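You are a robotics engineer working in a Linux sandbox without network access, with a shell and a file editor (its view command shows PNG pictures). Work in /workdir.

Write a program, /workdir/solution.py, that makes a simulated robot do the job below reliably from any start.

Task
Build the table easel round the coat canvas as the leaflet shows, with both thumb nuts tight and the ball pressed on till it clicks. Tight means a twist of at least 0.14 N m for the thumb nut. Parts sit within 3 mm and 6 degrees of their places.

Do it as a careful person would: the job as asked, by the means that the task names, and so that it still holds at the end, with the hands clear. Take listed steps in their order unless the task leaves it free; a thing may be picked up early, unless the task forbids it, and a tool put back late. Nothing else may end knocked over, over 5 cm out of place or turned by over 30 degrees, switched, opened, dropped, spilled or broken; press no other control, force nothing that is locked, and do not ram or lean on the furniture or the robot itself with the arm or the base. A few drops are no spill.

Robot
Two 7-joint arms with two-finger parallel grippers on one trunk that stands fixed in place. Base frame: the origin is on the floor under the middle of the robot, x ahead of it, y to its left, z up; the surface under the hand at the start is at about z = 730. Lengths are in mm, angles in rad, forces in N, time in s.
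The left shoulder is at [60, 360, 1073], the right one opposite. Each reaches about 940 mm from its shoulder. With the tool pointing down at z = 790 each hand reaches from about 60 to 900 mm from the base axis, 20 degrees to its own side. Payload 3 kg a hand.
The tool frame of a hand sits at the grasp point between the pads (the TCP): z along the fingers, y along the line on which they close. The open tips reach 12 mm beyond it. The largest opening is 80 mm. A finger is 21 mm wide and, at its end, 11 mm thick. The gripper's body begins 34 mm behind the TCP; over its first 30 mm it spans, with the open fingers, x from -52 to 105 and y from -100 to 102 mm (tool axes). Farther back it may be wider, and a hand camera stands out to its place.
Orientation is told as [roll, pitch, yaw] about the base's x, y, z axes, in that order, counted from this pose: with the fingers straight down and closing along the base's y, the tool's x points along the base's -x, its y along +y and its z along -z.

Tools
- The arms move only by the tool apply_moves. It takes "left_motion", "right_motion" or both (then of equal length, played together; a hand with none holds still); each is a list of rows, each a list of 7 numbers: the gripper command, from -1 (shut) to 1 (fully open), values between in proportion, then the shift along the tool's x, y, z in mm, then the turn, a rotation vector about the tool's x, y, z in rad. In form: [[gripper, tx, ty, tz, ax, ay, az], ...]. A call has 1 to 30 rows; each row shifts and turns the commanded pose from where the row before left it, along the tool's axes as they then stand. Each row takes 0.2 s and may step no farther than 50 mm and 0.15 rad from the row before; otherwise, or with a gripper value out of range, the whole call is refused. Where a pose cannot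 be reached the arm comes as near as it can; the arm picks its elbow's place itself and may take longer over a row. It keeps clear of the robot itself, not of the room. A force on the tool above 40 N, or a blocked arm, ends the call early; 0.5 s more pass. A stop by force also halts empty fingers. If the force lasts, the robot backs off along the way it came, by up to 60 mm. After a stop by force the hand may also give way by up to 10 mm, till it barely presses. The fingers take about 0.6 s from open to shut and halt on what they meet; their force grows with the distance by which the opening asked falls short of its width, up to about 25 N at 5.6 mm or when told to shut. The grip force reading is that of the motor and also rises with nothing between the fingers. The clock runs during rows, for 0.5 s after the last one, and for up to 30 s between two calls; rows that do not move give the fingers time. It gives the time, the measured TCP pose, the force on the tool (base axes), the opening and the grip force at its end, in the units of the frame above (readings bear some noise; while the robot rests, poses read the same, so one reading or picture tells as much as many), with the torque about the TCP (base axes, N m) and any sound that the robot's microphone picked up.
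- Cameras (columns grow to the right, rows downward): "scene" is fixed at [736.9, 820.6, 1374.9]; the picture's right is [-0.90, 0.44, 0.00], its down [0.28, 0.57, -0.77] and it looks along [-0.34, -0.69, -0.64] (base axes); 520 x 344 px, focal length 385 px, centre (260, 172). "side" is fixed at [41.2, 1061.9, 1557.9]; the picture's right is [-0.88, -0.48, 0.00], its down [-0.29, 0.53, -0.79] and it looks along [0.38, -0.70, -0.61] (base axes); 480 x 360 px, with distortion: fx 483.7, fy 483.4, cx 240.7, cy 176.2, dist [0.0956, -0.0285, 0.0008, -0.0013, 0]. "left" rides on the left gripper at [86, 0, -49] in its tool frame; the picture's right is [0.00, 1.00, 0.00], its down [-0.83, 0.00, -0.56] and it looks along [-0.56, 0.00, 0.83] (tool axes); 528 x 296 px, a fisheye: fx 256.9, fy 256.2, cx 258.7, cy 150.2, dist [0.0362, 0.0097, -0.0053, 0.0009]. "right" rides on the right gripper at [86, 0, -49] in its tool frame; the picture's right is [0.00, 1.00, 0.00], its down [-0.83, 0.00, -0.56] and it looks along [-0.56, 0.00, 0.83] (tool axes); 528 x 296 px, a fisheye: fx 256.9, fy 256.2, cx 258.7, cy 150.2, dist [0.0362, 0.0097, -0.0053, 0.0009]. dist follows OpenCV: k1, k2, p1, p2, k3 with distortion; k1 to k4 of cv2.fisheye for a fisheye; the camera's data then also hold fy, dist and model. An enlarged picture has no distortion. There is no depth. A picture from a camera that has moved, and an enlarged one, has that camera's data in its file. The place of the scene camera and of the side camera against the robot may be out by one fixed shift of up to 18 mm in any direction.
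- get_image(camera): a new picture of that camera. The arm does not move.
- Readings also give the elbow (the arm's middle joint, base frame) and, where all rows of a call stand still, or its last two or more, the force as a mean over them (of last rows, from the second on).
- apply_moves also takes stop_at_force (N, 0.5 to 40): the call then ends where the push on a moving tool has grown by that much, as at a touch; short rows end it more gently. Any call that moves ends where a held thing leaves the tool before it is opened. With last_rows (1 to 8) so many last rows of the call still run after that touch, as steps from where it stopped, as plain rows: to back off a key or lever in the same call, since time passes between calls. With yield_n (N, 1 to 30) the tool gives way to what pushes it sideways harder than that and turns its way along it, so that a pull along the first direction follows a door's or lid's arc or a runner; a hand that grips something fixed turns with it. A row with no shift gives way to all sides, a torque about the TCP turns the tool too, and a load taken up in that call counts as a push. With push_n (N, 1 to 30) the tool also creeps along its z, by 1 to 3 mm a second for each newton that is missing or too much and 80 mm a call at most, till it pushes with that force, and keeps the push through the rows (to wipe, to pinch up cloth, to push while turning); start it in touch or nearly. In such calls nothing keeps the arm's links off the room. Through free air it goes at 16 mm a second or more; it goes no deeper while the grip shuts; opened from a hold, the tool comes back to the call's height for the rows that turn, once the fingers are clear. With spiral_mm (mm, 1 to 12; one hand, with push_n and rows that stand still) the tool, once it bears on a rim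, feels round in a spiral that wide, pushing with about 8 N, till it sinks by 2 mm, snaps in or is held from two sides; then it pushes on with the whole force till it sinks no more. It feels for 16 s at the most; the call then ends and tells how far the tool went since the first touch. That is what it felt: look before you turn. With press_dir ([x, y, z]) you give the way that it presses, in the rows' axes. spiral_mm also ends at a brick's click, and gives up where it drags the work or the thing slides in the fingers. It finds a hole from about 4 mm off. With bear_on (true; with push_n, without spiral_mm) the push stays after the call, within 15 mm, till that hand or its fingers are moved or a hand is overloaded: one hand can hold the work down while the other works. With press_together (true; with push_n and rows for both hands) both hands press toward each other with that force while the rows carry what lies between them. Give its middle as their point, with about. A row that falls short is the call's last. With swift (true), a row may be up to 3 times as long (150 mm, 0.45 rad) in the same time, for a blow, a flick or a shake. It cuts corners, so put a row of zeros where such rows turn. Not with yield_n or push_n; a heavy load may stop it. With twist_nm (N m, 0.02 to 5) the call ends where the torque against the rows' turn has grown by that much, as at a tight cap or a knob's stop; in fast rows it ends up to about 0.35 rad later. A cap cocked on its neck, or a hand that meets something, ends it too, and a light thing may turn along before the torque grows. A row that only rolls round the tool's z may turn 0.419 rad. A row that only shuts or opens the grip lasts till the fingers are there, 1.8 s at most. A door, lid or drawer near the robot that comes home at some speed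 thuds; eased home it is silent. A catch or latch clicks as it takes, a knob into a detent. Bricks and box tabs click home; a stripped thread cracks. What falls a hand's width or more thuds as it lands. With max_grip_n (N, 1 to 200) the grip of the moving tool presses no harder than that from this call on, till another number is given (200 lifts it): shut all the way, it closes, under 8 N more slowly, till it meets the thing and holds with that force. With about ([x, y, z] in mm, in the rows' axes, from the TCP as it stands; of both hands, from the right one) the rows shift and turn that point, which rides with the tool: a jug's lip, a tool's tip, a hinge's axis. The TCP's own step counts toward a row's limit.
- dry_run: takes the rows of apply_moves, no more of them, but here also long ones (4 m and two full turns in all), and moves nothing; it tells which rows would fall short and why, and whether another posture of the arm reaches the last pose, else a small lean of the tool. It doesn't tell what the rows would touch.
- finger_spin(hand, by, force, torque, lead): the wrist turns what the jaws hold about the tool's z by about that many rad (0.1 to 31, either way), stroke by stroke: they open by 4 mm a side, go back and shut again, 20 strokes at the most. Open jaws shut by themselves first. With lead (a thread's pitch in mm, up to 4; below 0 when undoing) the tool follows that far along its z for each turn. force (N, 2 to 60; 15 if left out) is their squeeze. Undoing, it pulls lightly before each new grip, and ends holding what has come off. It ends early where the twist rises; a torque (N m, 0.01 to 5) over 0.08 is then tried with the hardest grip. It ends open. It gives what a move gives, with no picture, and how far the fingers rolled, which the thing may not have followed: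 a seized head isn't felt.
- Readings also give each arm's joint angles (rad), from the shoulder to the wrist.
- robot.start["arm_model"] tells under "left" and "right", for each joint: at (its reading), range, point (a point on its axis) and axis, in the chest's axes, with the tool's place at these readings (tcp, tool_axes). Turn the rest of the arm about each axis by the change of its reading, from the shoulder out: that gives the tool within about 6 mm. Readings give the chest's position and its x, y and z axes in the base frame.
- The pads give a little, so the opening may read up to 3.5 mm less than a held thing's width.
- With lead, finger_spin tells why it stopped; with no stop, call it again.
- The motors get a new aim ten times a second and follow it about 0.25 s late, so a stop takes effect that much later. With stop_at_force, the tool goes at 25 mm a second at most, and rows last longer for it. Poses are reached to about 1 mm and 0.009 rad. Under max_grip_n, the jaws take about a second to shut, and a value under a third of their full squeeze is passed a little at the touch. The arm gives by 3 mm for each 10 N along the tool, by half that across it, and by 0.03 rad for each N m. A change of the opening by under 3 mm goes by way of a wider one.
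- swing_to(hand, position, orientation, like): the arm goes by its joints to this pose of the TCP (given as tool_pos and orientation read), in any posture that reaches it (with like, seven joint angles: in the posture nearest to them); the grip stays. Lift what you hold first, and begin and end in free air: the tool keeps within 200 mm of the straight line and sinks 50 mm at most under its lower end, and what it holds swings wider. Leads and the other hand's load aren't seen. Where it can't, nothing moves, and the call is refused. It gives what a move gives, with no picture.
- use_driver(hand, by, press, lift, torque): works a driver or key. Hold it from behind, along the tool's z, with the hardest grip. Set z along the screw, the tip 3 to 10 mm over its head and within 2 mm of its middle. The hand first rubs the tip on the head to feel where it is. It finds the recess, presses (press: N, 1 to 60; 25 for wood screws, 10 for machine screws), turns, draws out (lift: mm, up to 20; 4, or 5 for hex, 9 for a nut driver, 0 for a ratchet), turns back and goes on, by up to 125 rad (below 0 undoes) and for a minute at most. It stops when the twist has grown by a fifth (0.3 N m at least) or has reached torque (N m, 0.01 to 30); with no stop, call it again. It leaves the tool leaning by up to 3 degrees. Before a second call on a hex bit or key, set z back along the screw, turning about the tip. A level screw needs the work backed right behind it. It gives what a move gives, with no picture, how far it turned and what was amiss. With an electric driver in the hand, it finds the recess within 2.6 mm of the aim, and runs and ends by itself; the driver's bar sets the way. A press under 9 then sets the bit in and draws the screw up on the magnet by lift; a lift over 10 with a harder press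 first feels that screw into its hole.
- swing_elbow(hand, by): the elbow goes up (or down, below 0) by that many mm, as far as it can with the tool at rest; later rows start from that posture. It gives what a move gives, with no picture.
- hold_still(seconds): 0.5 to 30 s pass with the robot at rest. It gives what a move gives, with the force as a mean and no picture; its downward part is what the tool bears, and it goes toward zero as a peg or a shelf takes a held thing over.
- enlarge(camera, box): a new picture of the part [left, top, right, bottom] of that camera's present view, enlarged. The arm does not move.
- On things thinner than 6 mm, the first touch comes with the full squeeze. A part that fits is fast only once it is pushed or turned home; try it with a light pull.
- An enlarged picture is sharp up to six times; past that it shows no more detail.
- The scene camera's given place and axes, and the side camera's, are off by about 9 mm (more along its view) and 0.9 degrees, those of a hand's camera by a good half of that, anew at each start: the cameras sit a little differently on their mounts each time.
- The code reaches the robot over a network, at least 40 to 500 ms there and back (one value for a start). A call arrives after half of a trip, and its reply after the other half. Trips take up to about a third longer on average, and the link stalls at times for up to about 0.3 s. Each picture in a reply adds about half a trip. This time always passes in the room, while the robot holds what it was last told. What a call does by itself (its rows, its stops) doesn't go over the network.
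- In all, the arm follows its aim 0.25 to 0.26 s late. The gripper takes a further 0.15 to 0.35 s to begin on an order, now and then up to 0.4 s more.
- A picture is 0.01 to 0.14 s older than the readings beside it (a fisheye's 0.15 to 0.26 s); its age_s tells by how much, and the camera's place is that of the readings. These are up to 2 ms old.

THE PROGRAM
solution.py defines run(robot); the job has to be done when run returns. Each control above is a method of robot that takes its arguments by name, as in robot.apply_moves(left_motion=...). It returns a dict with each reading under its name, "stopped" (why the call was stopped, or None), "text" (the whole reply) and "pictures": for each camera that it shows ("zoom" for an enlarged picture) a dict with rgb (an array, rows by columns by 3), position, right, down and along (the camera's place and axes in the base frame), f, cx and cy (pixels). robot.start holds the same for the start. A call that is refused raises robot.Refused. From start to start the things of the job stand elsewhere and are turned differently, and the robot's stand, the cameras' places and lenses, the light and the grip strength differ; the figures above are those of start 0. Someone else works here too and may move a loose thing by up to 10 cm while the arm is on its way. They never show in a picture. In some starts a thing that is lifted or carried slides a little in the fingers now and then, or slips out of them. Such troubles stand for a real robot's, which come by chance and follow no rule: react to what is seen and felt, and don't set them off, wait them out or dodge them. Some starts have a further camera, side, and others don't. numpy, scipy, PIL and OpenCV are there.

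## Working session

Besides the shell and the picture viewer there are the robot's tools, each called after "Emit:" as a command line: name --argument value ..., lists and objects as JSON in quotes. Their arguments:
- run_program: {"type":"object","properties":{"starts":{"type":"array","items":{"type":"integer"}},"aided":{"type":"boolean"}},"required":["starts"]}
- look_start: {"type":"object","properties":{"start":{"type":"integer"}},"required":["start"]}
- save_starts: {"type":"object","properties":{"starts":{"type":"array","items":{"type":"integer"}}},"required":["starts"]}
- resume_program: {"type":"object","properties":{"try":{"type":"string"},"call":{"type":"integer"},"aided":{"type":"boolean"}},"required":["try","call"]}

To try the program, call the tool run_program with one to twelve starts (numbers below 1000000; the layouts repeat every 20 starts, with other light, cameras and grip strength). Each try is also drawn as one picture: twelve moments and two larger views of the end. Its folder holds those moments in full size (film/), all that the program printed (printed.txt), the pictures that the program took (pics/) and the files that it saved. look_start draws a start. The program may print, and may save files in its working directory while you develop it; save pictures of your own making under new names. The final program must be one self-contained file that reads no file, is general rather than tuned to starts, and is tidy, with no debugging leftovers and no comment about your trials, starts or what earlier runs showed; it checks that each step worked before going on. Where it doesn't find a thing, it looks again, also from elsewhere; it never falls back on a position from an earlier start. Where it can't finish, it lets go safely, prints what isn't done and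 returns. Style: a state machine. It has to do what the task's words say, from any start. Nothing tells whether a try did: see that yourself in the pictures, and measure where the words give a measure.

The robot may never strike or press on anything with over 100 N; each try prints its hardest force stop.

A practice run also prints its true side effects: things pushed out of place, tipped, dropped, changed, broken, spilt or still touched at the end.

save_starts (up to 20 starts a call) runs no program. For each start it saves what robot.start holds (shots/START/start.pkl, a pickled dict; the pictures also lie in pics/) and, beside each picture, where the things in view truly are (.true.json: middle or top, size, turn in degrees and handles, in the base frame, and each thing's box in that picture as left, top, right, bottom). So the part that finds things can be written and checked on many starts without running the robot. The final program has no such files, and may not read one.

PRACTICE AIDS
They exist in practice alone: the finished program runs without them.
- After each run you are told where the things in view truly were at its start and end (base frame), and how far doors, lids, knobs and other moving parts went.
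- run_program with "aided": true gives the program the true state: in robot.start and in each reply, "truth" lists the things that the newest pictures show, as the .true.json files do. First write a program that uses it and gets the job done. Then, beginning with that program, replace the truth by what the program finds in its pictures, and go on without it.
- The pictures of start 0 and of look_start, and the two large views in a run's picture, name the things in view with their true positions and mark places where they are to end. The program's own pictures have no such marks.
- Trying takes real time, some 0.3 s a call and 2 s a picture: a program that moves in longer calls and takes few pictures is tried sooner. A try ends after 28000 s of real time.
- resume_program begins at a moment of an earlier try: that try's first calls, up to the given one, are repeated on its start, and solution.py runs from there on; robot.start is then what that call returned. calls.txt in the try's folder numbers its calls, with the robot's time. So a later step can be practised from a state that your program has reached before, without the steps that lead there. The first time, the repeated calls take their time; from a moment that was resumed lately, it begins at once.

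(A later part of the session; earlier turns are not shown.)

```bash
cd /workdir; cat src/f_search.py
```

```text
# ---------------------------------------------------------------------------
# Finding things: by colour and outline first, then by their edges
# ---------------------------------------------------------------------------

MATERIAL = {'box': 'walnut', 'upright': 'beech', 'ledge': 'beech', 'rail': 'beech', 'mast': 'beech',
            'drawer': 'beech', 'clamp': 'walnut', 'ball': 'walnut', 'peg': 'brass', 'nut': 'brass',
            'pot': 'blue', 'brush': 'red'}
# Hue range (degrees in the plane of log red/green and log green/blue) and least saturation.
HUES = {'beech': (28, 78, 0.09), 'walnut': (2, 52, 0.10), 'brass': (60, 135, 0.17), 'blue': (195, 275, 0.13),
        'red': (-25, 60, 0.15)}
MAT_TINT = np.array([-0.30, 0.03, -0.78])      # the mat against the table: two hues and brightness
# The directions, in its own axes, that may point up when a part lies about.
RESTS = {'box': [Z], 'upright': [Y], 'ledge': [Z, -Z, X, -X], 'rail': [Z, -Z, X], 'mast': [X, Y],
         'drawer': [Z, -Z, Y, -Y], 'clamp': [Z - 0.14 * X, 0.15 * X - Z, X, -X, Y, -Y],
         'ball': [Z, -Z, X, X + Z, X - Z], 'peg': [Z, -Z, X], 'nut': [Z, -Z, X, X + Z],
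         'pot': [Z, -Z, X, 2 * Z + X], 'brush': [Z]}
ROUND = {'peg': Z, 'nut': Z, 'ball': Z, 'pot': Z, 'brush': Y}


def ramp(values, low, high):
    return np.clip((values - low) / (high - low), 0, 1)


def tints(view):
    log = np.log(cv2.GaussianBlur(view.rgb.astype(np.float32), (0, 0), 0.8) + 6)
    return np.dstack([log[..., 0] - log[..., 1], log[..., 1] - log[..., 2], log.mean(2)])


def pixel_grid(view, step=1):
    return np.dstack(np.meshgrid(*[np.arange(0, n, step) for n in view.size])).astype(float)


def paint(view, mask, shape, pose, corner=(0, 0)):
    """Mark a shape's outline in a mask whose first pixel is the view's pixel `corner`."""
    for vertices in shape.solids:
        world = apply(pose, vertices)
        if ((world - view.eye) @ view.pose[:3, 2] > 2).any():
            pixels = np.clip(view.project(world) - corner, -2e4, 2e4)
            cv2.fillConvexPoly(mask, cv2.convexHull(np.round(8 * pixels).astype(np.int32)), 1, shift=3)
    return mask


class Colours:
    """How much each pixel of a view looks like each material, where it may show a loose part."""

    def __init__(self, world, view, known):
        self.view = view
        ground = view.at_height(pixel_grid(view, 4), world.mat.pose[2, 3] - MAT_THICKNESS)
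        table = world.on_table(ground) & ((ground - view.eye) @ view.pose[:3, 2] > 0)
        self.free = cv2.resize(table.astype(np.uint8), tuple(view.size), interpolation=cv2.INTER_NEAREST)
        for shape, pose in (*view.screens, *known):
            self.set_aside(shape, pose)
        tint = tints(view)
        on_mat = world.floor(ground) > ground[..., 2] + 1
        glare = view.rgb[..., 0] > 250
        whites = (tint[::4, ::4] - on_mat[..., None] * MAT_TINT)[(self.free > glare)[::4, ::4]]
        white = np.median(whites, 0) if len(whites) > 50 else np.array([0.15, 0.12, 5.1])
        for width in (0.15, 0.08, 0.05, 0.05):
            weight = np.exp(-0.5 * (((whites - white) / (width, width, 0.5)) ** 2).sum(1))
            white = (weight @ whites + 1e-3 * white) / (weight.sum() + 1e-3)
        tint -= white
        hue, depth = np.arctan2(tint[..., 1], tint[..., 0]) / DEG, np.hypot(tint[..., 0], tint[..., 1])
        self.like = {}                     # from 0 to 255
        for material, (low, high, least) in HUES.items():
            off = np.abs(hue - (low + high) / 2)
            likely = ramp(np.minimum(off, np.abs(360 - off)) - (high - low) / 2, 6, -6) * ramp(depth / least, 0.6, 1.4)
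            if material == 'walnut':
                likely *= ramp(tint[..., 2], 0.0, -0.25)
            self.like[material] = (255 * likely).astype(np.uint8)
        # In glare the hue is lost. Beech is then what is yellowish or lies on the mat; white on the table tells nothing.
        on_mat = cv2.resize(cv2.erode(on_mat.astype(np.uint8), None), tuple(view.size), interpolation=cv2.INTER_NEAREST)
        pale = glare & ((tint[..., 1] > 0.07) | (on_mat > 0))
        self.like['beech'][pale] = 255
        self.free[(view.rgb[..., 1] > 250) & ~pale] = 0

    def set_aside(self, shape, pose):
        taken = paint(self.view, np.zeros_like(self.free), shape, pose)
        self.free &= 1 - cv2.dilate(taken, np.ones((5, 5), np.uint8))

    def cover(self, kind, pose):
        """Area and colour share (mm^2) within a part's outline, and in a band round it."""
        view, shape = self.view, SHAPES[kind]
        scale = view.scale(apply(pose, shape.centre))
        band, pixels = int(max(3, 4 * scale)), view.project(apply(pose, shape.vertices))
        low = np.clip(pixels.min(0) - band - 2, 0, view.size).astype(int)
        high = np.clip(pixels.max(0) + band + 3, 0, view.size).astype(int)
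        if (high <= low).any():
            return np.zeros(4)
        window = np.s_[low[1]:high[1], low[0]:high[0]]
        free, likely = self.free[window] > 0, self.like[MATERIAL[kind]][window] / 255
        if kind in ('drawer', 'box'):
            likely = np.maximum(likely, self.like['brass'][window] / 255)
        outside = 1 - paint(view, np.zeros(free.shape, np.uint8), shape, pose, low)
        away = cv2.distanceTransform(outside, cv2.DIST_L2, 3)
        inside, round_it = free & (away == 0), free & (away > 1.1) & (away <= band + 1)
        return np.array([inside.sum(), likely[inside].sum(), round_it.sum(), likely[round_it].sum()]) / scale ** 2


def colour_match(kind, pose, colours):
    """Near 1 where the part's colour fills its outline and ends there."""
    area, filled, band, spilt = sum(c.cover(kind, pose) for c in colours)
    return filled / (area + 30) - spilt / (band + 30)


def plan_view(colours, material, points):
    """How much the material shows at a sheet of points, over all views."""
    total, weights = 0, 0.05
    for c in colours:
        pixels = c.view.project_sheet(points)
        steep = unit(c.view.eye - points[::4, ::4])[..., 2].astype(np.float32)
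        weight = sample(c.free, pixels) * c.view.contains(pixels) * cv2.resize(steep ** 4, points.shape[1::-1])
        total, weights = total + weight * sample(c.like[material], pixels) / 255, weights + weight
    return (total / weights).astype(np.float32)


def grid_step(kind):
    return 4.0 if SHAPES[kind].radius > 45 else 2.5


@functools.lru_cache(maxsize=None)
def footprints(kind):
    """For each way a part can lie: its pose over its middle, that middle's height, and a template."""
    shape, step, found = SHAPES[kind], grid_step(kind), []
    middle = shape.cloud.mean(0)
    half = int((shape.radius + 14) / step)
    lifts = (0, 8) if kind in ('upright', 'mast', 'brush') else (0,)      # these may lie on rests
    for rest, (up, lift) in enumerate(itertools.product(RESTS[kind], lifts)):
        upright = kind in ROUND and abs(unit(up) @ ROUND[kind]) > 0.99
        for yaw in np.linspace(0, 2 * np.pi, 1 if upright else 36 if shape.radius > 45 else 12, endpoint=False):
            pose = frame(R=rot(yaw * Z) @ swing(up, Z)) @ frame(-middle)
            mask = np.zeros((2 * half + 1,) * 2, np.uint8)
            for vertices in shape.solids:
                corners = np.round(8 * (apply(pose, vertices)[:, 1::-1] / step + half)).astype(np.int32)
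                cv2.fillConvexPoly(mask, cv2.convexHull(corners), 1, shift=3)
            band = cv2.dilate(mask, np.ones((3, 3), np.uint8), iterations=int(8 / step)) - mask
            template = (mask / mask.sum() - band / band.sum()).astype(np.float32)
            found.append((rest, pose, lift - apply(pose, shape.vertices)[:, 2].min(), template))
    return found


def guesses(world, kind, colours, middle, half, places):
    """Likely poses of a part within a rectangle, in lists that share one place."""
    axes = [np.arange(m - h, m + h, grid_step(kind)) for m, h in zip(middle, half)]
    ground = np.dstack([*np.meshgrid(*axes, indexing='ij'), np.zeros((len(axes[0]), len(axes[1])))])
    ground[..., 2] = cv2.dilate(world.floor(ground), np.ones((5, 5), np.uint8))
    sheets, peaks = {}, []
    for rest, pose, height, template in footprints(kind):
        lift = 4 * round(height / 4)
        if lift not in sheets:
            sheets[lift] = plan_view(colours, MATERIAL[kind], ground + lift * Z)
        scores = cv2.matchTemplate(np.pad(sheets[lift], len(template) // 2), template, cv2.TM_CCORR)
        for _ in range(places):
            i, j = np.unravel_index(scores.argmax(), scores.shape)
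            peaks.append((scores[i, j], rest, shifted(pose, ground[i, j] + height * Z)))
            scores[max(i - 7, 0):i + 8, max(j - 7, 0):j + 8] = -1
    found, shape = [], SHAPES[kind]
    for score, rest, pose in sorted(peaks, key=lambda peak: -peak[0]):
        here = apply(pose, shape.centre)
        place = next((p for p in found if np.linalg.norm((p[0] - here)[:2]) < max(18, 0.4 * shape.radius)), None)
        if not place and len(found) < places and score > 0.25:
            found.append((here, score, [(rest, pose)]))
        elif place and score > 0.65 * place[1]:
            alike = [other for r, other in place[2] if r == rest]
            if len(alike) < 4 and all(gap(other, pose)[1] > 1.0 for other in alike):
                place[2].append((rest, pose))
    return [[pose for _, pose in poses] for _, _, poses in found]


def best_views(views, point, count):
    """The views that show a point largest."""
    seen = [view for view in views if view.contains(view.project(point), 10) and not view.hidden(point[None])[0]]
    return sorted(seen, key=lambda view: -view.scale(point))[:count]


def turn_ball(pose, views):
    """The ball turned about its middle till its hole is where the views show a dark spot in a ring, if they do."""
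    middle, count = apply(pose, BALL_MIDDLE * Z), 2000
    heights, spins, round_it = np.linspace(-1, 1, count), 2.39996 * np.arange(count), np.arange(8) * np.pi / 4
    outs = np.column_stack([np.sqrt(1 - heights ** 2) * np.cos(spins), np.sqrt(1 - heights ** 2) * np.sin(spins), heights])
    across = unit(np.cross(outs, (0.6, 0.8, 0.01)))
    ring = np.cos(round_it)[:, None] * across[:, None] + np.sin(round_it)[:, None] * np.cross(outs, across)[:, None]
    mouths, scores = middle + BALL_MIDDLE * outs, np.zeros(count)
    for view in views:
        hole, collar = (sample(tints(view)[..., 2], view.project(mouths[:, None] + r * ring)) for r in (2.2, 5.6))
        seen = (outs @ unit(view.eye - middle) > 0.35) & view.contains(view.project(mouths)) & ~view.hidden(mouths + outs)
        scores += seen * (collar.min(1) - hole.max(1))
    note('hole', scores.max(), outs[scores.argmax()])  # dev
    if scores.max() < 0.5:
        return pose
    return nudge(pose, middle, np.r_[0, 0, 0, rotvec(swing(-pose[:3, 2], outs[scores.argmax()]))])


def lookalikes(kind, pose, views):
    """The pose, and others in which the part would show much the same outline."""
    shape = SHAPES[kind]
    if kind == 'ball':
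        return [pose, turn_ball(pose, views)]
    middle = frame(np.median(shape.cloud, 0) if kind == 'drawer' else shape.cloud.mean(0))
    turns = [np.pi * X] if kind in ROUND else [np.pi * X, np.pi * Y, np.pi * Z]
    turns += [np.pi / 2 * Z, -np.pi / 2 * Z] * (kind in ('clamp', 'upright'))
    poses = [pose] + [pose @ middle @ turn(vector) @ inv(middle) for vector in turns]
    length = np.eye(3)[np.ptp(shape.vertices, axis=0).argmax()]
    return poses + [pose @ frame(d * length) for d in (-6, 6) if shape.radius > 45]


def identify(world, kind, poses, colours, others):
    """Fit each guess of how a part lies; gives the best one's score and pose."""
    shape = SHAPES[kind]
    views = best_views([c.view for c in colours], apply(poses[0], shape.centre), 4)
    others = [(s, T) for s, T in others
              if any(screened(view.eye, apply(poses[0], shape.vertices), [(s, T)]).any() for view in views)]

    def rating(pose):
        share, count = agreement(shape, pose, views, others)
        lift = world.lift(shape, pose)
        return share + colour_match(kind, pose, colours) - 0.05 * max(-lift - 2, lift - 10, 0), share * count

    def ranked(poses, reaches):
        poses = [fit(shape, pose, views, reaches, (6, 6, 5, 0.2, 0.2, 0.25), others) for pose in poses]
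        scores, supports = np.array([rating(pose) for pose in poses]).T
        return [(scores[i] / 2, poses[i]) for i in np.argsort(-scores - 0.6 * supports / (supports.max() + 1))]

    poses = [pose for _, pose in ranked(poses, (6, 4, 3, 2, 1.5))]
    poses = [pose for _, pose in ranked(lookalikes(kind, poses[0], views) + poses[1:3], (3, 2, 1.5, 1))]
    return ranked(poses[:2], (1.5, 1, 0.7, 0.7))[0]


def find_parts(world, kinds, views, known, middle, half, hint=None):
    """Look for parts of the listed kinds within a rectangle; gives (kind, pose) of those found.

    known lists the solids that are accounted for; hint is a thing as it was last seen.
    Large parts are settled first.
    """
    known, found = list(known), []
    colours = [Colours(world, view, known) for view in views]
    for group in (('box',), ('drawer', 'ledge'), ('rail', 'upright'), ('mast', 'clamp', 'pot'),
                  ('brush',), ('nut', 'peg', 'ball')):
        wanted, rated = [kind for kind in kinds if kind in group], []
        for kind in set(wanted):
            places = 1 + sum(MATERIAL[other] == MATERIAL[kind] for other in wanted)
            starts = guesses(world, kind, colours, middle, half, places)
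            if hint and hint.kind == kind:
                starts = [[hint.pose, *poses] for poses in starts[:1]] + starts[1:] or [[hint.pose]]
            for poses in starts:
                rated.append((*identify(world, kind, poses, colours, known), kind))
        for score, pose, kind in sorted(rated, key=lambda entry: -entry[0]):
            if kind in wanted and score > 0.5 and colour_match(kind, pose, colours) > 0.35:
                wanted.remove(kind)
                found.append((kind, pose))
                known.append((SHAPES[kind], pose))
                for c in colours:
                    c.set_aside(SHAPES[kind], pose)
    return found


def lay_flat(world, kind, pose, views, others):
    """The nearest pose in which a part lies squarely on the table, if the pictures allow it; else its own."""
    shape, up = SHAPES[kind], pose[2, :3]
    rests = [*unit(RESTS[kind]), *np.eye(3), *-np.eye(3)]
    if kind in ROUND:
        rests = [ROUND[kind], -ROUND[kind], unit(up * (1 - ROUND[kind]))]
    rest = max(rests, key=lambda rest: rest @ up)
    if rest @ up < (0.85 if kind == 'ball' else 0.97):
        return pose
    flat = nudge(pose, apply(pose, shape.centre), np.r_[0, 0, 0, rotvec(swing(pose[:3, :3] @ rest, Z))])
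    lift = world.lift(shape, flat)
    flat = fit(shape, shifted(flat, -lift * (lift < 4) * Z), views, (1.5, 1, 0.7),
               (3, 3, 0.2 if lift < 4 else 2, 0.001, 0.001, 0.1), others)
    shares = [agreement(shape, T, views, others, 0.8)[0] for T in (flat, pose)]
    note('lay flat', kind, np.degrees(np.arccos(min(rest @ up, 1))), lift, tuple(shares))  # dev
    return flat if shares[0] > shares[1] - 0.04 else pose


def find_mat(views):
    """The pose of the one large green rectangle on the table, or None."""
    step = 6.0
    axes = np.arange(0, 1300, step), np.arange(-900, 900, step)
    ground = np.dstack([*np.meshgrid(*axes, indexing='ij'), np.full((len(axes[0]), len(axes[1])), TABLE_HEIGHT)])
    total, weights = 0, 0.01
    for view in views:
        pixels = view.project_sheet(ground)
        free = np.zeros(view.rgb.shape[:2], np.uint8)
        for shape, pose in view.screens:
            paint(view, free, shape, pose)
        weight = view.contains(pixels) * (1.0 - sample(free, pixels))
        tint = sample(tints(view), pixels)
        tint -= np.median(tint[weight > 0], 0)
        total, weights = total + weight * ramp(tint[..., 0], -0.12, -0.24) * (tint[..., 2] < 0), weights + weight
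    green, best = (total / weights).astype(np.float32), (0.3, None)
    square = np.dstack(np.meshgrid(*[np.arange(-72, 73) * step] * 2, indexing='ij'))
    for yaw in np.arange(-88, 90, 2) * DEG:
        out = (np.abs(square @ rot(yaw * Z)[:2, :2]) - MAT_HALF).max(2)
        inner, outer = (out < 0) & (out > -25), (out > 0) & (out < 25)
        scores = cv2.filter2D(green, -1, (inner / inner.sum() - outer / outer.sum()).astype(np.float32))
        if scores.max() > best[0]:
            place = ground[np.unravel_index(scores.argmax(), scores.shape)]
            best = scores.max(), frame(place + MAT_THICKNESS * Z, rot(yaw * Z))
    return best[1]


def face_points(x, *patches):
    """Points on an upright face, for patches given as (y values, z values)."""
    return np.array([(x, y, z) for ys, zs in patches for y in ys for z in zs], float)


# The dark and the blank places of the two printed things.
PRINTS = {
    'leaflet': (apply(PAGE, face_points(0, ((-148, -120, -92), (30, 55, 78)), ((142, 160, 178), (220,)),
                                        ((22, 40, 55), (32,)), ((40,), (55, 70)), ((-80,), (147,)))),
                apply(PAGE, face_points(0, ((-170, -70), (30, 55, 78)), ((142, 160, 178), (197, 250)),
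                                        ((0, 80), (32, 70)), ((-108, -52), (147,))))),
    'canvas': (face_points(-8, ((-16, 0, 16), (25, 45, 62)), ((-9, 9), (92, 104))),
               face_points(-8, ((-43, 43), (25, 50, 75, 130)), ((-28, 28), (135,))))}


def find_print(kind, views, around, reach, others=()):
    """The pose of a printed thing that stands within reach (x, y, yaw) of a pose, and its edges' score."""
    dark, blank = PRINTS[kind]
    signs = np.r_[np.full(len(dark), -1 / len(dark)), np.full(len(blank), 1 / len(blank))]
    shifts = np.array(list(itertools.product(*[np.arange(-r, r + 1, 6.0) for r in reach[:2]], [0])))
    lights = [cv2.GaussianBlur(tints(view)[..., 2], (0, 0), 2.0) for view in views]
    rated = []
    for yaw in np.arange(-reach[2], reach[2] + 1, 3) * DEG:
        points = apply(around, shifts[:, None] + np.vstack([dark, blank]) @ rot(yaw * Z).T)
        scores = 0
        for view, light in zip(views, lights):
            pixels = view.project_sheet(points)
            seen, values = view.contains(pixels), sample(light, pixels)
            mean = (values * seen).sum(1, keepdims=True) / (seen.sum(1, keepdims=True) + 1e-6)
            scores = scores + (np.clip(values - mean, -0.4, 0.4) * seen) @ signs
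        rated.append((scores.max(), around @ frame(shifts[scores.argmax()], rot(yaw * Z))))
    shape, fitted = SHAPES[kind], []
    poses = [pose for _, pose in sorted(rated, key=lambda entry: -entry[0])[:3]]
    tries = [(pose, (8, 6, 4, 3, 2, 1.5, 1)) for pose in poses]
    tries += [(pose, (3, 2, 1.5, 1)) for pose in scan(shape, poses[0], slides(poses[0], Z, 18, 0.25), views, others)]
    for pose, reaches in tries:
        pose = fit(shape, pose, views, reaches, (10, 10, 0.3, 0.002, 0.002, 0.1), others)
        fitted.append((agreement(shape, pose, views, others, 1.0)[0], pose))
    return max(fitted, key=lambda entry: entry[0])


def find_canvas(views, expected, least, others=()):
    """The pose of the canvas standing at or round the expected one, if that share of its edges is seen; or None."""
    share, pose = max((find_print('canvas', views, expected, reach, others) for reach in ((6, 6, 0), (126, 126, 45))),
                      key=lambda entry: entry[0])
    return pose if share > least else None
```

```bash
cd /workdir; cat src/k_builder.py
```

```text
# ---------------------------------------------------------------------------
# The state machine
# ---------------------------------------------------------------------------

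State = enum.Enum('State', 'SURVEY FORESEE NEXT_STEP FIND SHOVE SHIFT_BOX PICK CARRY HAND_OVER PUT_DOWN ALIGN '
                           'INSERT CONFIRM SCREW VERIFY PUSH RECOVER REVIEW FINISH GIVE_UP DONE')
AT_EASEL = (State.INSERT, State.CONFIRM, State.SCREW, State.PUSH)
PATIENCE = 12              # how often one step may come back to the same state
FAULTS = (Trouble, ArithmeticError, LookupError, ValueError, cv2.error)      # the last ones: a fit came to nothing


class Builder:
    """Builds the easel step by step. Each state is a method that gives the next state."""

    def __init__(self, robot):
        self.rig, self.world = Rig(robot), World()
        self.scout, self.easel = Scout(self.rig, self.world), None
        self.state, self.failed = State.SURVEY, None
        self.visits = Counter()            # of each state, in the present step
        self.step = self.part = self.arm = None
        self.views = None                  # of the part where it lies
        self.option = None                 # the planned use of a grip
        self.errands = []                  # parts that are only to be set aside, the last one first
        self.set_aside = []                # in the present step
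        self.box_shifted = False           # it is moved once at most, so that it stays near its place
        self.fastened = False              # the nut has been felt to be tight, or the ball heard to click
        self.misses = 0                    # looks in a row that did not show the part in its place
        self.doubted = None                # the name of a step done that is to be checked again
        self.doubts = Counter()            # how often each has been

    def run(self):
        while self.state is not State.DONE:
            checkpoint(self)  # dev
            self.visits[self.state] += 1
            try:
                self.state = getattr(self, self.state.name.lower())()
            except FAULTS as trouble:
                print(f'{self.state.name}: {trouble}')
                note('TROUBLE', trouble if isinstance(trouble, Trouble) else traceback.format_exc())  # dev
                if self.state is not State.RECOVER:
                    self.failed = self.state
                if self.option and self.state not in (State.FIND, State.VERIFY, State.RECOVER):
                    self.option.arm.snags.append(self.option.tool)
                self.state = State.RECOVER
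            if self.visits[self.state] >= PATIENCE:
                self.state = State.GIVE_UP

    # ----- measuring the present step's part against its place -----

    def place(self, offset=(0, 0, 0)):
        return self.easel.place(self.step, offset)

    def shortfall(self):
        return self.easel.shortfall(self.step, self.part)

    def watch(self, points, ahead=()):
        """Pictures of some points, from the working hand and from the free one at several places.

        They are chosen to tell best where things are across the part's way in. The free hand ends
        well clear of the poses ahead of the working one.
        """
        watcher, middle = self.rig.other(self.arm), points.mean(0)
        size = 2 * np.linalg.norm(points - middle, axis=1).max() + 60
        axis = self.place()[:3, :3] @ unit(self.step.way[0])
        views = [self.arm.picture(middle, size)]

        def dislike(directions):
            sights = [unit(view.eye - middle) * (1 if i else 0.6) for i, view in enumerate(views)]
            known = 1.05 * np.eye(3) + sum(s @ s * np.eye(3) - np.outer(s, s) for s in sights)
            spread = np.linalg.inv(known - directions[:, :, None] * directions[:, None])
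            return (2.5 * np.log(np.trace(spread, axis1=1, axis2=2) - spread @ axis @ axis)
                    + sum(2.0 * (directions @ sight > 0.97) for sight in sights[1:]))

        for distance, clear_of in ((170, ()), (170, ()), (250, ahead))[:3 if ahead else 2]:
            if go_and_see(self.world, watcher, points, max(distance, size), dislike, [self.part], clear_of,
                          (54, 41, 29, 17)):
                views.append(watcher.picture(middle, size))
            elif clear_of:
                park(self.world, watcher)
        return views

    def watch_way(self):
        """Pictures of the held part and the mouth of its hole; the free hand ends clear of the way in and out."""
        arm, step, vertices = self.arm, self.step, self.part.shape.vertices
        ahead = [self.place(offset) @ arm.grasp for offset in offsets_in(step)[::2]]
        ahead += [arm.pose, ahead[0] @ frame(-STROKE * Z)]
        entry = apply(self.place(step.way[-1]), vertices[::1 + len(vertices) // 40])
        return self.watch(np.vstack([outline_points(self.part), entry]), ahead)

    def glance(self):
        """A picture of the part from each hand as it stands."""
        return [arm.picture(self.part.centre, 2 * self.part.shape.radius + 60) for arm in self.rig.arms]

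    def with_box(self, views):
        """The views and a wider one, after they have been used to follow the box."""
        views = [*views, self.rig.other(self.arm).picture(self.easel.box.centre, 280)]
        self.easel.follow_box(views)
        return views

    def play(self):
        """The certainty of the held part's pose: it can slide between the pads and turn about their line."""
        tilt = 0.02 if self.part.kind in ROUND else 0.003
        return certainty((4, 0.2, 4, tilt, 0.02 if self.part.kind == 'ball' else 0.07, tilt), self.part, self.arm.pose)

    def measure_grasp(self, views):
        """See how the part lies in the fingers."""
        arm, part, others = self.arm, self.part, self.world.screens(self.part)
        starts = [part.pose, *scan(part.shape, part.pose, slides(arm.pose, Y, 21, 0.3), views, others)]
        if part.kind == 'ball':
            starts = [turn_ball(pose, views) for pose in starts]
        pose, share = best_fit(part.shape, starts, views, others, self.play(), 0.06)
        note('in hand', p6(inv(arm.pose) @ pose @ arm.grasp), share)  # dev
        part.pose, arm.grasp = pose, inv(pose) @ arm.pose

    def measure_held(self, views):
        """Renew the poses of the held part and of the easel from the same pictures."""
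        arm, part = self.arm, self.part
        self.measure_grasp(views)
        self.easel.measure(self.with_box(views), [Tie(part, None, part.pose, self.play())])
        note('joint', p6(inv(arm.pose) @ part.pose @ arm.grasp), 'supports', [p6(inv(self.easel.box.pose @ PLACES[name]) @ self.easel.parts[name].pose) for name in self.step.on])  # dev
        snap(self.state.name, views, [(t.shape, t.pose) for t in (part, *self.easel.parts.values())], self.world.screens())  # dev
        arm.grasp = inv(part.pose) @ arm.pose

    def locate(self, views):
        """Look for the loose part along its way in; tells whether it is there."""
        part, step, views = self.part, self.step, self.with_box(views)
        others, axis = self.world.screens(part), unit(step.way[0])
        short, entry = max(self.easel.miss(step, part)[0], 0), min(np.linalg.norm(step.way[0]), 20)
        shorts = sorted(np.arange(0, max(short, entry) + 6, 5), key=lambda distance: abs(distance - short))
        starts = [self.place(distance * axis) for distance in shorts]
        play = FITS[step.kind].play + np.r_[0.7 + 3 * np.abs(axis), 0, 0, 0]
        last, part.pose = part.pose, starts[0]
        margin = 0.07 if self.arm.held else 0.02
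        part.pose = best_fit(part.shape, starts, views, others, certainty(play, part, starts[0]), margin)[0]
        self.easel.measure(views, self.easel.ties(step, part, slack=3))
        share, count = agreement(part.shape, part.pose, views, others, 0.7)
        note('locate', p6(inv(self.place()) @ part.pose), share, count)  # dev
        snap(self.state.name, views, [(t.shape, t.pose) for t in (part, *self.easel.parts.values())], self.world.screens())  # dev
        if share < 0.55 or count < 30:
            part.pose = last
            return False
        return True

    def gone_in(self, views):
        """See anew where the held part is; tells whether it has entered its hole."""
        step, arm = self.step, self.arm
        if not self.locate(views):
            self.measure_held(views)
        depth, aside = self.easel.miss(step, self.part, TIPS.get(step.kind, np.zeros(3)))
        note('confirm', p6(inv(self.place()) @ self.part.pose), 'slid', p6(inv(arm.pose) @ self.part.pose @ arm.grasp))  # dev
        arm.grasp = inv(self.part.pose) @ arm.pose
        return -6 < depth < max(np.linalg.norm(step.way[0]) - 2.5, 3) and np.linalg.norm(aside) < 3.5

    def doubt(self, views, least):
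        """Take note of a built part that the views do not bear out; tells whether there is one."""
        self.doubted = next((name for name in self.easel.doubtful(views, least) if self.doubts[name] < 2), None)
        return bool(self.doubted)

    # ----- states -----

    def survey(self):
        self.world.things, self.world.mat = [], None
        self.scout.survey()
        note('world', p6(self.world.mat.pose), p6(self.scout.box.pose), self.scout.missing(), [p6(a.camera.offset) for a in self.rig.arms])  # dev
        self.easel = Easel(self.world, self.scout.box)
        return State.FORESEE

    def foresee(self):
        """Parts that the growing easel would shut in are to be set aside first."""
        self.errands = [part for part in self.world.loose() if self.easel.shuts_in(self.rig, part)]
        note('errands', [(t.kind, t.centre) for t in self.errands])  # dev
        return State.NEXT_STEP

    def next_step(self):
        self.visits.clear()
        self.fastened, self.option, self.set_aside = False, None, []
        for arm in self.rig.arms:
            arm.snags = []
        if self.doubted:
            self.step, self.part, self.fastened = NAMED[self.doubted], self.easel.parts[self.doubted], True
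            self.doubts[self.doubted] += 1
            self.doubted = None
            return State.VERIFY
        self.step = next((step for step in STEPS if step.name not in self.easel.parts), None)
        return State.FIND if self.step else State.REVIEW

    def berth(self, world):
        return None if self.errands else self.easel.berth(world, self.rig, self.step, self.part)

    def plan_from_table(self, world):
        takes = plan_takes(world, self.rig, self.part, rough=bool(self.errands))
        routes = [plan_route(world, self.rig, self.part, takes, self.berth(world))]
        if self.errands and self.part.kind != 'canvas' and not any(take.cost < 9 for take in takes):
            means = [('shove', [self.part]), ('shift_box', list(self.easel.parts.values()))]
            routes += [Route(push.cost + 3, by, push) for by, movers in means[:1 if self.box_shifted else 2]
                       for push in plan_shoves(world, self.rig, self.part, movers)]
        return min(routes, key=lambda route: route.cost)

    def find(self):
        """Look at the part, and choose a grip from which it can go on; what is in the way is set aside first."""
        wanted = self.errands[-1] if self.errands else Thing(self.step.kind, self.place())
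        part, self.views = self.scout.find(wanted.kind, wanted.centre)
        self.part = part
        route, snagged = self.plan_from_table(self.world), self.visits[State.PICK] > 1 + self.visits[State.CARRY]
        if route.cost > 7 or snagged:
            points = [outline_points(part)]
            if not self.errands:
                points += [apply(self.place(offset), part.shape.vertices) for offset in offsets_in(self.step)]
            movable = [thing for thing in self.world.loose() if thing not in (part, *self.errands, *self.set_aside)]
            thing = hindrance(self.world, np.vstack(points), movable, route.cost + 3 * snagged, self.plan_from_table)
            note('hindrance', route.cost, thing and thing.kind)  # dev
            if thing:
                self.errands.append(thing)
                return State.FIND
        if not route.by:
            if self.errands:
                return self.end_errand()
            if part in self.set_aside:
                self.set_aside = []
                raise Trouble(f'the {self.step.name} cannot be gripped where it lies')
            self.errands.append(part)
            return State.FIND
        if route.by in ('shove', 'shift_box'):
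            self.option = route.option
            note('shove', route.cost, self.option.before.cost, self.option.arm.side, self.option.before.tool[:3, 3], self.option.tool[:3, 3], self.option.tool[:3, 2])  # dev
            return State[route.by.upper()]
        self.option = route.option.before
        note('part', p6(self.part.pose), 'plan', route.by, self.option.arm.side, self.option.cost, route.option.cost, 'grip', p6(self.option.grip.pose), 'z', self.option.tool[:3, 2], self.option.opening)  # dev
        return State.PICK

    def end_errand(self):
        self.set_aside += [self.part, self.errands.pop()]
        self.visits = Counter({State.RECOVER: self.visits[State.RECOVER]})
        return State.NEXT_STEP if self.doubted else State.FIND

    def shove(self):
        """Push the part along the table, to where the fingers can close on it."""
        self.scout.take_turn(self.option.arm)
        self.part.pose = shifted(self.part.pose, push_along(self.world, self.option, 4))
        return State.FIND

    def shift_box(self):
        """Push the box a little way off a part that lies too close to it."""
        self.scout.take_turn(self.option.arm)
        self.easel.lost = self.box_shifted = True
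        self.easel.move_to(shifted(self.easel.box.pose, push_along(self.world, self.option, 14)))
        self.easel.move_to(self.scout.find_box())
        self.errands = [part for part in self.world.loose() if part not in self.errands
                        and self.easel.shuts_in(self.rig, part)] + self.errands
        return State.FIND

    def pick(self):
        """Take a last look at the part from above it, and take it up."""
        take, part = self.option, self.part
        arm = self.arm = self.scout.take_turn(take.arm)
        arm.set_opening(take.opening)
        travel(self.world, arm, take.tool @ frame(-STROKE * Z), take.posture)
        view, others = arm.picture(part.centre, 2 * part.shape.radius + 30), self.world.screens(part)
        pose = fit(part.shape, part.pose, [*self.views, view], (2, 1.5, 1, 0.7), (2, 2, 1, 0.003, 0.003, 0.03), others)
        share, count = agreement(part.shape, pose, [view], others, 1.0)
        note('last look', p6(inv(part.pose) @ pose), share, count)  # dev
        snap('pick', [*self.views, view], [(part.shape, pose)], others)  # dev
        if count > 15 and share < 0.45:
            raise Trouble(f'the {part.kind} is no longer where it was')
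        grasp(arm, part, pose @ inv(part.pose) @ take.tool, take.grip)
        arm.move(shifted(arm.aim, 15 * Z), shifted(arm.aim, 60 * Z))
        return State.CARRY

    def hold(self):
        """The present grip, as an option to go on from."""
        return Option(0, self.arm, Grip(self.arm.grasp, max(self.arm.width, self.arm.opening - 2), 0, margin=0.2))

    def carry(self):
        """Take the part to where it waits at the easel, or else see to a change of the grip."""
        arm, berth = self.arm, self.berth(self.world)
        route = plan_route(self.world, self.rig, self.part, [self.hold()], berth)
        if not route.by:
            self.option = plan_drop(self.world, self.rig, self.part, self.hold())
            note('drop', p6(self.option.tool))  # dev
            return State.PUT_DOWN
        self.option = route.option
        note('route', route.by, route.option.cost, 'z', route.option.tool[:3, 2], 'x', route.option.tool[:3, 0], route.option.opening, route.option.stop)  # dev
        if route.by != 'direct':
            return State.HAND_OVER if route.by == 'hand_over' else State.PUT_DOWN
        arm.grasp = inv(berth.way[0]) @ self.option.tool
        goal = berth.way[-1] @ arm.grasp
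        if gap(arm.pose, goal)[0] > 20 or not try_travel(self.world, arm, goal, arm.q):
            travel(self.world, self.scout.take_turn(arm), goal, self.option.posture)
        return State.ALIGN

    def hand_over(self):
        giver, taker, part, passing = self.arm, self.option.arm, self.part, self.option
        self.scout.take_turn(giver)
        places = list(itertools.islice(meetings(self.world, giver, passing), 12))
        if not places:
            raise Trouble('the hands find no place to meet')
        if not any(try_travel(self.world, giver, pose) for pose in places):
            travel(self.world, giver, places[0])
        taker.set_opening(passing.opening)
        planned = giver.grasp
        self.measure_grasp(self.watch(outline_points(part)))
        if (np.array(gap(inv(planned), inv(giver.grasp))) > (2.5, 0.08)).any():
            return State.CARRY
        moved = (giver.pose @ inv(giver.grasp) - giver.pose @ inv(planned))[:3, 3]
        tool = giver.pose @ passing.tool
        tool = tool @ frame((moved @ tool[:3, 1]) * Y)
        travel(self.world, taker, tool @ frame(-STROKE * Z))
        hold = inv(giver.pose @ inv(planned)) @ giver.pose @ passing.tool
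        grasp(taker, part, tool, passing.grip._replace(pose=hold))
        self.arm = taker
        release(self.world, giver, giver.width + PASSING_SPARE)
        park(self.world, giver)
        return State.CARRY

    def put_down(self):
        arm, put = self.scout.take_turn(self.arm), self.option
        travel(self.world, arm, shifted(put.tool, 60 * Z), put.posture)
        if not (arm.feel(shifted(put.tool, 8 * Z), 3) or arm.feel(shifted(put.tool, -8 * Z), 3, pace=1.2)):
            raise Trouble('the table was not felt')
        note('put', p6(inv(put.tool) @ arm.pose))  # dev
        release(self.world, arm, put.opening)
        return self.end_errand() if self.errands else State.FIND

    def align(self):
        """Measure how the part lies in the fingers and against its place."""
        arm, part, step = self.arm, self.part, self.step
        planned, views = arm.grasp, self.watch_way()
        self.measure_held(views)
        if agreement(part.shape, part.pose, views, self.world.screens(part), 0.7)[0] < 0.5:
            raise Trouble(f'the {step.name} is not seen to lie squarely in the fingers')
        if self.doubt(views, 0.4):
            self.errands.append(part)
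            return State.CARRY
        return State.CARRY if (np.array(gap(planned, arm.grasp)) > (4, 0.08)).any() else State.INSERT

    def insert(self):
        """Bring the part to the mouth of its hole, find the way in with a light touch, and push it home."""
        step = self.step
        insertion = Insertion(self.arm, self.easel, step, self.visits[State.INSERT])
        self.rig.clicked = False
        insertion.enter()
        if step.kind in ('nut', 'ball'):
            insertion.press()
        else:
            insertion.drive(FITS[step.kind].let_go[self.option.stop] or -4.0)
        self.fastened = step.kind == 'ball' and self.rig.clicked
        note('clicked', self.rig.clicked)  # dev
        return State.CONFIRM

    def confirm(self):
        """Let go only when the part is seen, or the ball heard, to have gone in."""
        step, arm, felt = self.step, self.arm, self.arm.grasp
        if not (self.gone_in(self.glance()) or self.fastened):
            arm.grasp, self.part.pose = felt, arm.pose @ inv(felt)
            if not self.gone_in(self.watch_way()):
                raise Trouble(f'the {step.name} did not go in')
        release(self.world, arm, self.option.opening)
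        return State.SCREW if step.kind == 'nut' else State.VERIFY

    def screw(self):
        """Turn the nut down its stud till it is tight. One that has bound on the way is first turned back."""
        stroke, self.option = plan_stroke(self.world, self.rig, self.part, self.place())
        note('stroke plan', self.option.arm.side, self.option.cost, len(stroke), stroke[0][:3, 2], stroke[-1][:3, 2], self.option.posture)  # dev
        arm = self.arm = self.scout.take_turn(self.option.arm)
        arm.set_opening(self.option.opening)
        travel(self.world, arm, stroke[0] @ frame(-STROKE * Z), self.option.posture)
        come_up(arm, stroke[0])
        if self.fastened:
            unscrew(arm, stroke, 1.5)
        self.fastened = screw_down(arm, stroke, max(self.shortfall(), 0) + 1.5 * self.fastened)
        back_out(self.world, arm)
        arm.set_opening(60, max_grip_n=FULL_GRIP)
        return State.VERIFY

    def verify(self):
        """See that the part is there, and how far in."""
        part, kind = self.part, self.step.kind
        points = np.vstack([outline_points(part), apply(self.place() @ inv(part.pose), outline_points(part))])
        watching = gap(self.rig.other(self.arm).pose, rest_pose(self.rig.other(self.arm)))[0] > 10
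        if not (watching and self.locate(self.glance())) and not self.locate(self.watch(points)):
            return self.not_there()
        self.misses = 0
        again = State.SCREW if kind == 'nut' else State.PUSH
        if self.shortfall() > (1.5 if self.visits[again] < 2 else 2.5):
            return again
        if kind in ('nut', 'ball') and not self.fastened and self.visits[again] < 3:
            return again
        part.built_in, self.easel.parts[self.step.name] = True, part
        return State.NEXT_STEP

    def not_there(self):
        """The part is not seen in its place: look with the other hand, and then for where it has gone."""
        self.misses += 1
        if self.misses < 2:
            self.arm = self.rig.other(self.arm)
            return State.VERIFY
        print(f'The {self.step.name} is not in its place.')
        self.misses, self.fastened = 0, False
        self.easel.parts.pop(self.step.name, None)
        if self.easel.carries_others(self.step.name):
            return State.GIVE_UP
        self.scout.look_for(self.part)
        return State.FIND

    def push(self):
        """Press the part home with the fingertips. A canvas that is in the clamp's way is tipped back first."""
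        easel, step, part = self.easel, self.step, self.part
        if step.kind == 'clamp' and easel.shortfall(NAMED['canvas'], easel.parts['canvas']) > 1.5:
            step, part = NAMED['canvas'], easel.parts['canvas']
        axis, out = -push_direction(step.kind), easel.shortfall(step, part) + 12
        way = [easel.place(step, short * axis) for short in np.linspace(0, out, int(out / 18) + 2)]
        options = Berth(self.world, self.rig, part, way, (0,)).extend(fresh_options(self.rig.arms, pokes(step.kind)))
        if not options:
            raise Trouble(f'the fingers cannot get at the {step.name}')
        option = self.option = options[0]
        arm, hold = self.scout.take_turn(option.arm), inv(way[0]) @ option.tool
        self.arm, start = arm, way[-1] @ hold
        note('reach', arm.side, option.cost, p6(hold), option.tool[:3, 2])  # dev
        arm.set_opening(0)
        travel(self.world, arm, start @ frame(-30 * Z), option.posture)
        arm.move(start)
        force = min(FITS[step.kind].push * min(1 + 0.3 * (self.visits[State.PUSH] - 1), 2), 37)
        self.rig.clicked = False
        arm.feel(easel.place(step, (-14 if step.kind == 'ball' else -3) * axis) @ hold, force, pace=1.0)
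        self.fastened |= self.rig.clicked
        note('pushed', p6(inv(easel.place(step)) @ arm.pose @ inv(hold)), arm.force, self.fastened)  # dev
        arm.move(start)
        back_out(self.world, arm)
        arm.set_opening(60)
        return State.VERIFY

    def draw_out(self):
        """Straighten the held part, and take it out the way it came; each further try may pull harder."""
        step, arm, axis = self.step, self.arm, unit(self.step.way[0])
        offsets = offsets_in(step)
        near = np.argmin([gap(self.place(offset), self.part.pose)[0] for offset in offsets])
        offsets = offsets[near + 1:] or offsets[-1:]
        if len(step.on) > 1:
            self.measure_grasp(self.glance())
            depth = max(self.easel.miss(step, self.part, y * Y)[0] for y in SIDE_Y.values())
            offsets = [depth * axis, *(offset for offset in offsets if offset @ axis > depth)]
        poses = [self.place(offset) @ arm.grasp for offset in offsets]
        if arm.follow(poses, 2.5, stop_at_force=2 + 2 * self.visits[State.RECOVER]):
            self.measure_held(self.watch_way())
            raise Trouble(f'the {step.name} catches on its way out')

    def recover(self):
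        """Get the hands clear, and take the step up again from where it stands."""
        world, part = self.world, self.part
        for arm in self.rig.arms:
            if not arm.held:
                get_clear(world, arm)
        if self.failed in (State.SURVEY, State.FORESEE, State.REVIEW, State.FINISH):
            return self.failed
        holder = next((arm for arm in self.rig.arms if arm.held), None)
        if holder:
            self.arm = holder
            if self.failed is State.INSERT and part.kind == 'clamp':     # drawing it off might lift the mast as well
                return State.CONFIRM
            if self.failed in AT_EASEL:
                self.draw_out()
            elif world.lift(part.shape, part.pose) < 30:
                holder.move(shifted(holder.aim, 50 * Z))
            elif self.failed is State.CARRY and self.visits[State.RECOVER] % 3 == 2:
                park(world, holder)
        if self.easel.lost:
            self.easel.move_to(self.scout.find_box())
        if holder:
            return State.CARRY
        if self.failed in (*AT_EASEL, State.VERIFY):
            return State.VERIFY
        if part in world.loose() and world.lift(part.shape, part.pose) > 14:
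            self.scout.look_for(part)
        elif self.failed is State.PICK and self.visits[State.PICK] % 3 == 2:
            self.scout.take_stock()
        return State.FIND

    def review(self):
        """Look the finished easel over from several sides."""
        views = [view for arm in self.rig.arms[::-1] for view in self.scout.views_from(
            arm, [(azimuth * arm.outward[1], 30, 330) for azimuth in (15, 85)], self.easel.parts.values(), 340)]
        if not views:
            raise Trouble('the easel cannot be seen')
        self.easel.follow_box(views)
        self.easel.measure(views)
        snap('review', views, [(t.shape, t.pose) for t in self.easel.parts.values()], self.world.screens())  # dev
        note('final', *[f'{step.name}: {p6(inv(self.easel.place(step)) @ self.easel.parts[step.name].pose)}' for step in STEPS])  # dev
        return State.NEXT_STEP if self.doubt(views, 0.55) else State.FINISH

    def finish(self):
        """Take the hands away."""
        for arm in self.rig.arms:
            park(self.world, arm)
        print('The easel is built.')
        return State.DONE

    def give_up(self):
        """Put down what is held, take the hands away, and tell what is not done."""
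        for arm in self.rig.arms:
            with contextlib.suppress(*FAULTS):
                if arm.held:
                    self.arm = arm
                    self.option = plan_drop(self.world, self.rig, arm.held, self.hold())
                    self.put_down()
            with contextlib.suppress(*FAULTS):
                if arm.held:
                    arm.feel(shifted(arm.aim, -500 * Z), 3)
                    release(self.world, arm, arm.width + 10)
                get_clear(self.world, arm)
                park(self.world, arm)
        done = set(self.easel.parts) - {self.step and self.step.name} if self.easel else ()
        print('Not done:', ', '.join(step.name for step in STEPS if step.name not in done) or 'the last check')
        return State.DONE


def run(robot):
    cv2.setNumThreads(1)
    Builder(robot).run()
```

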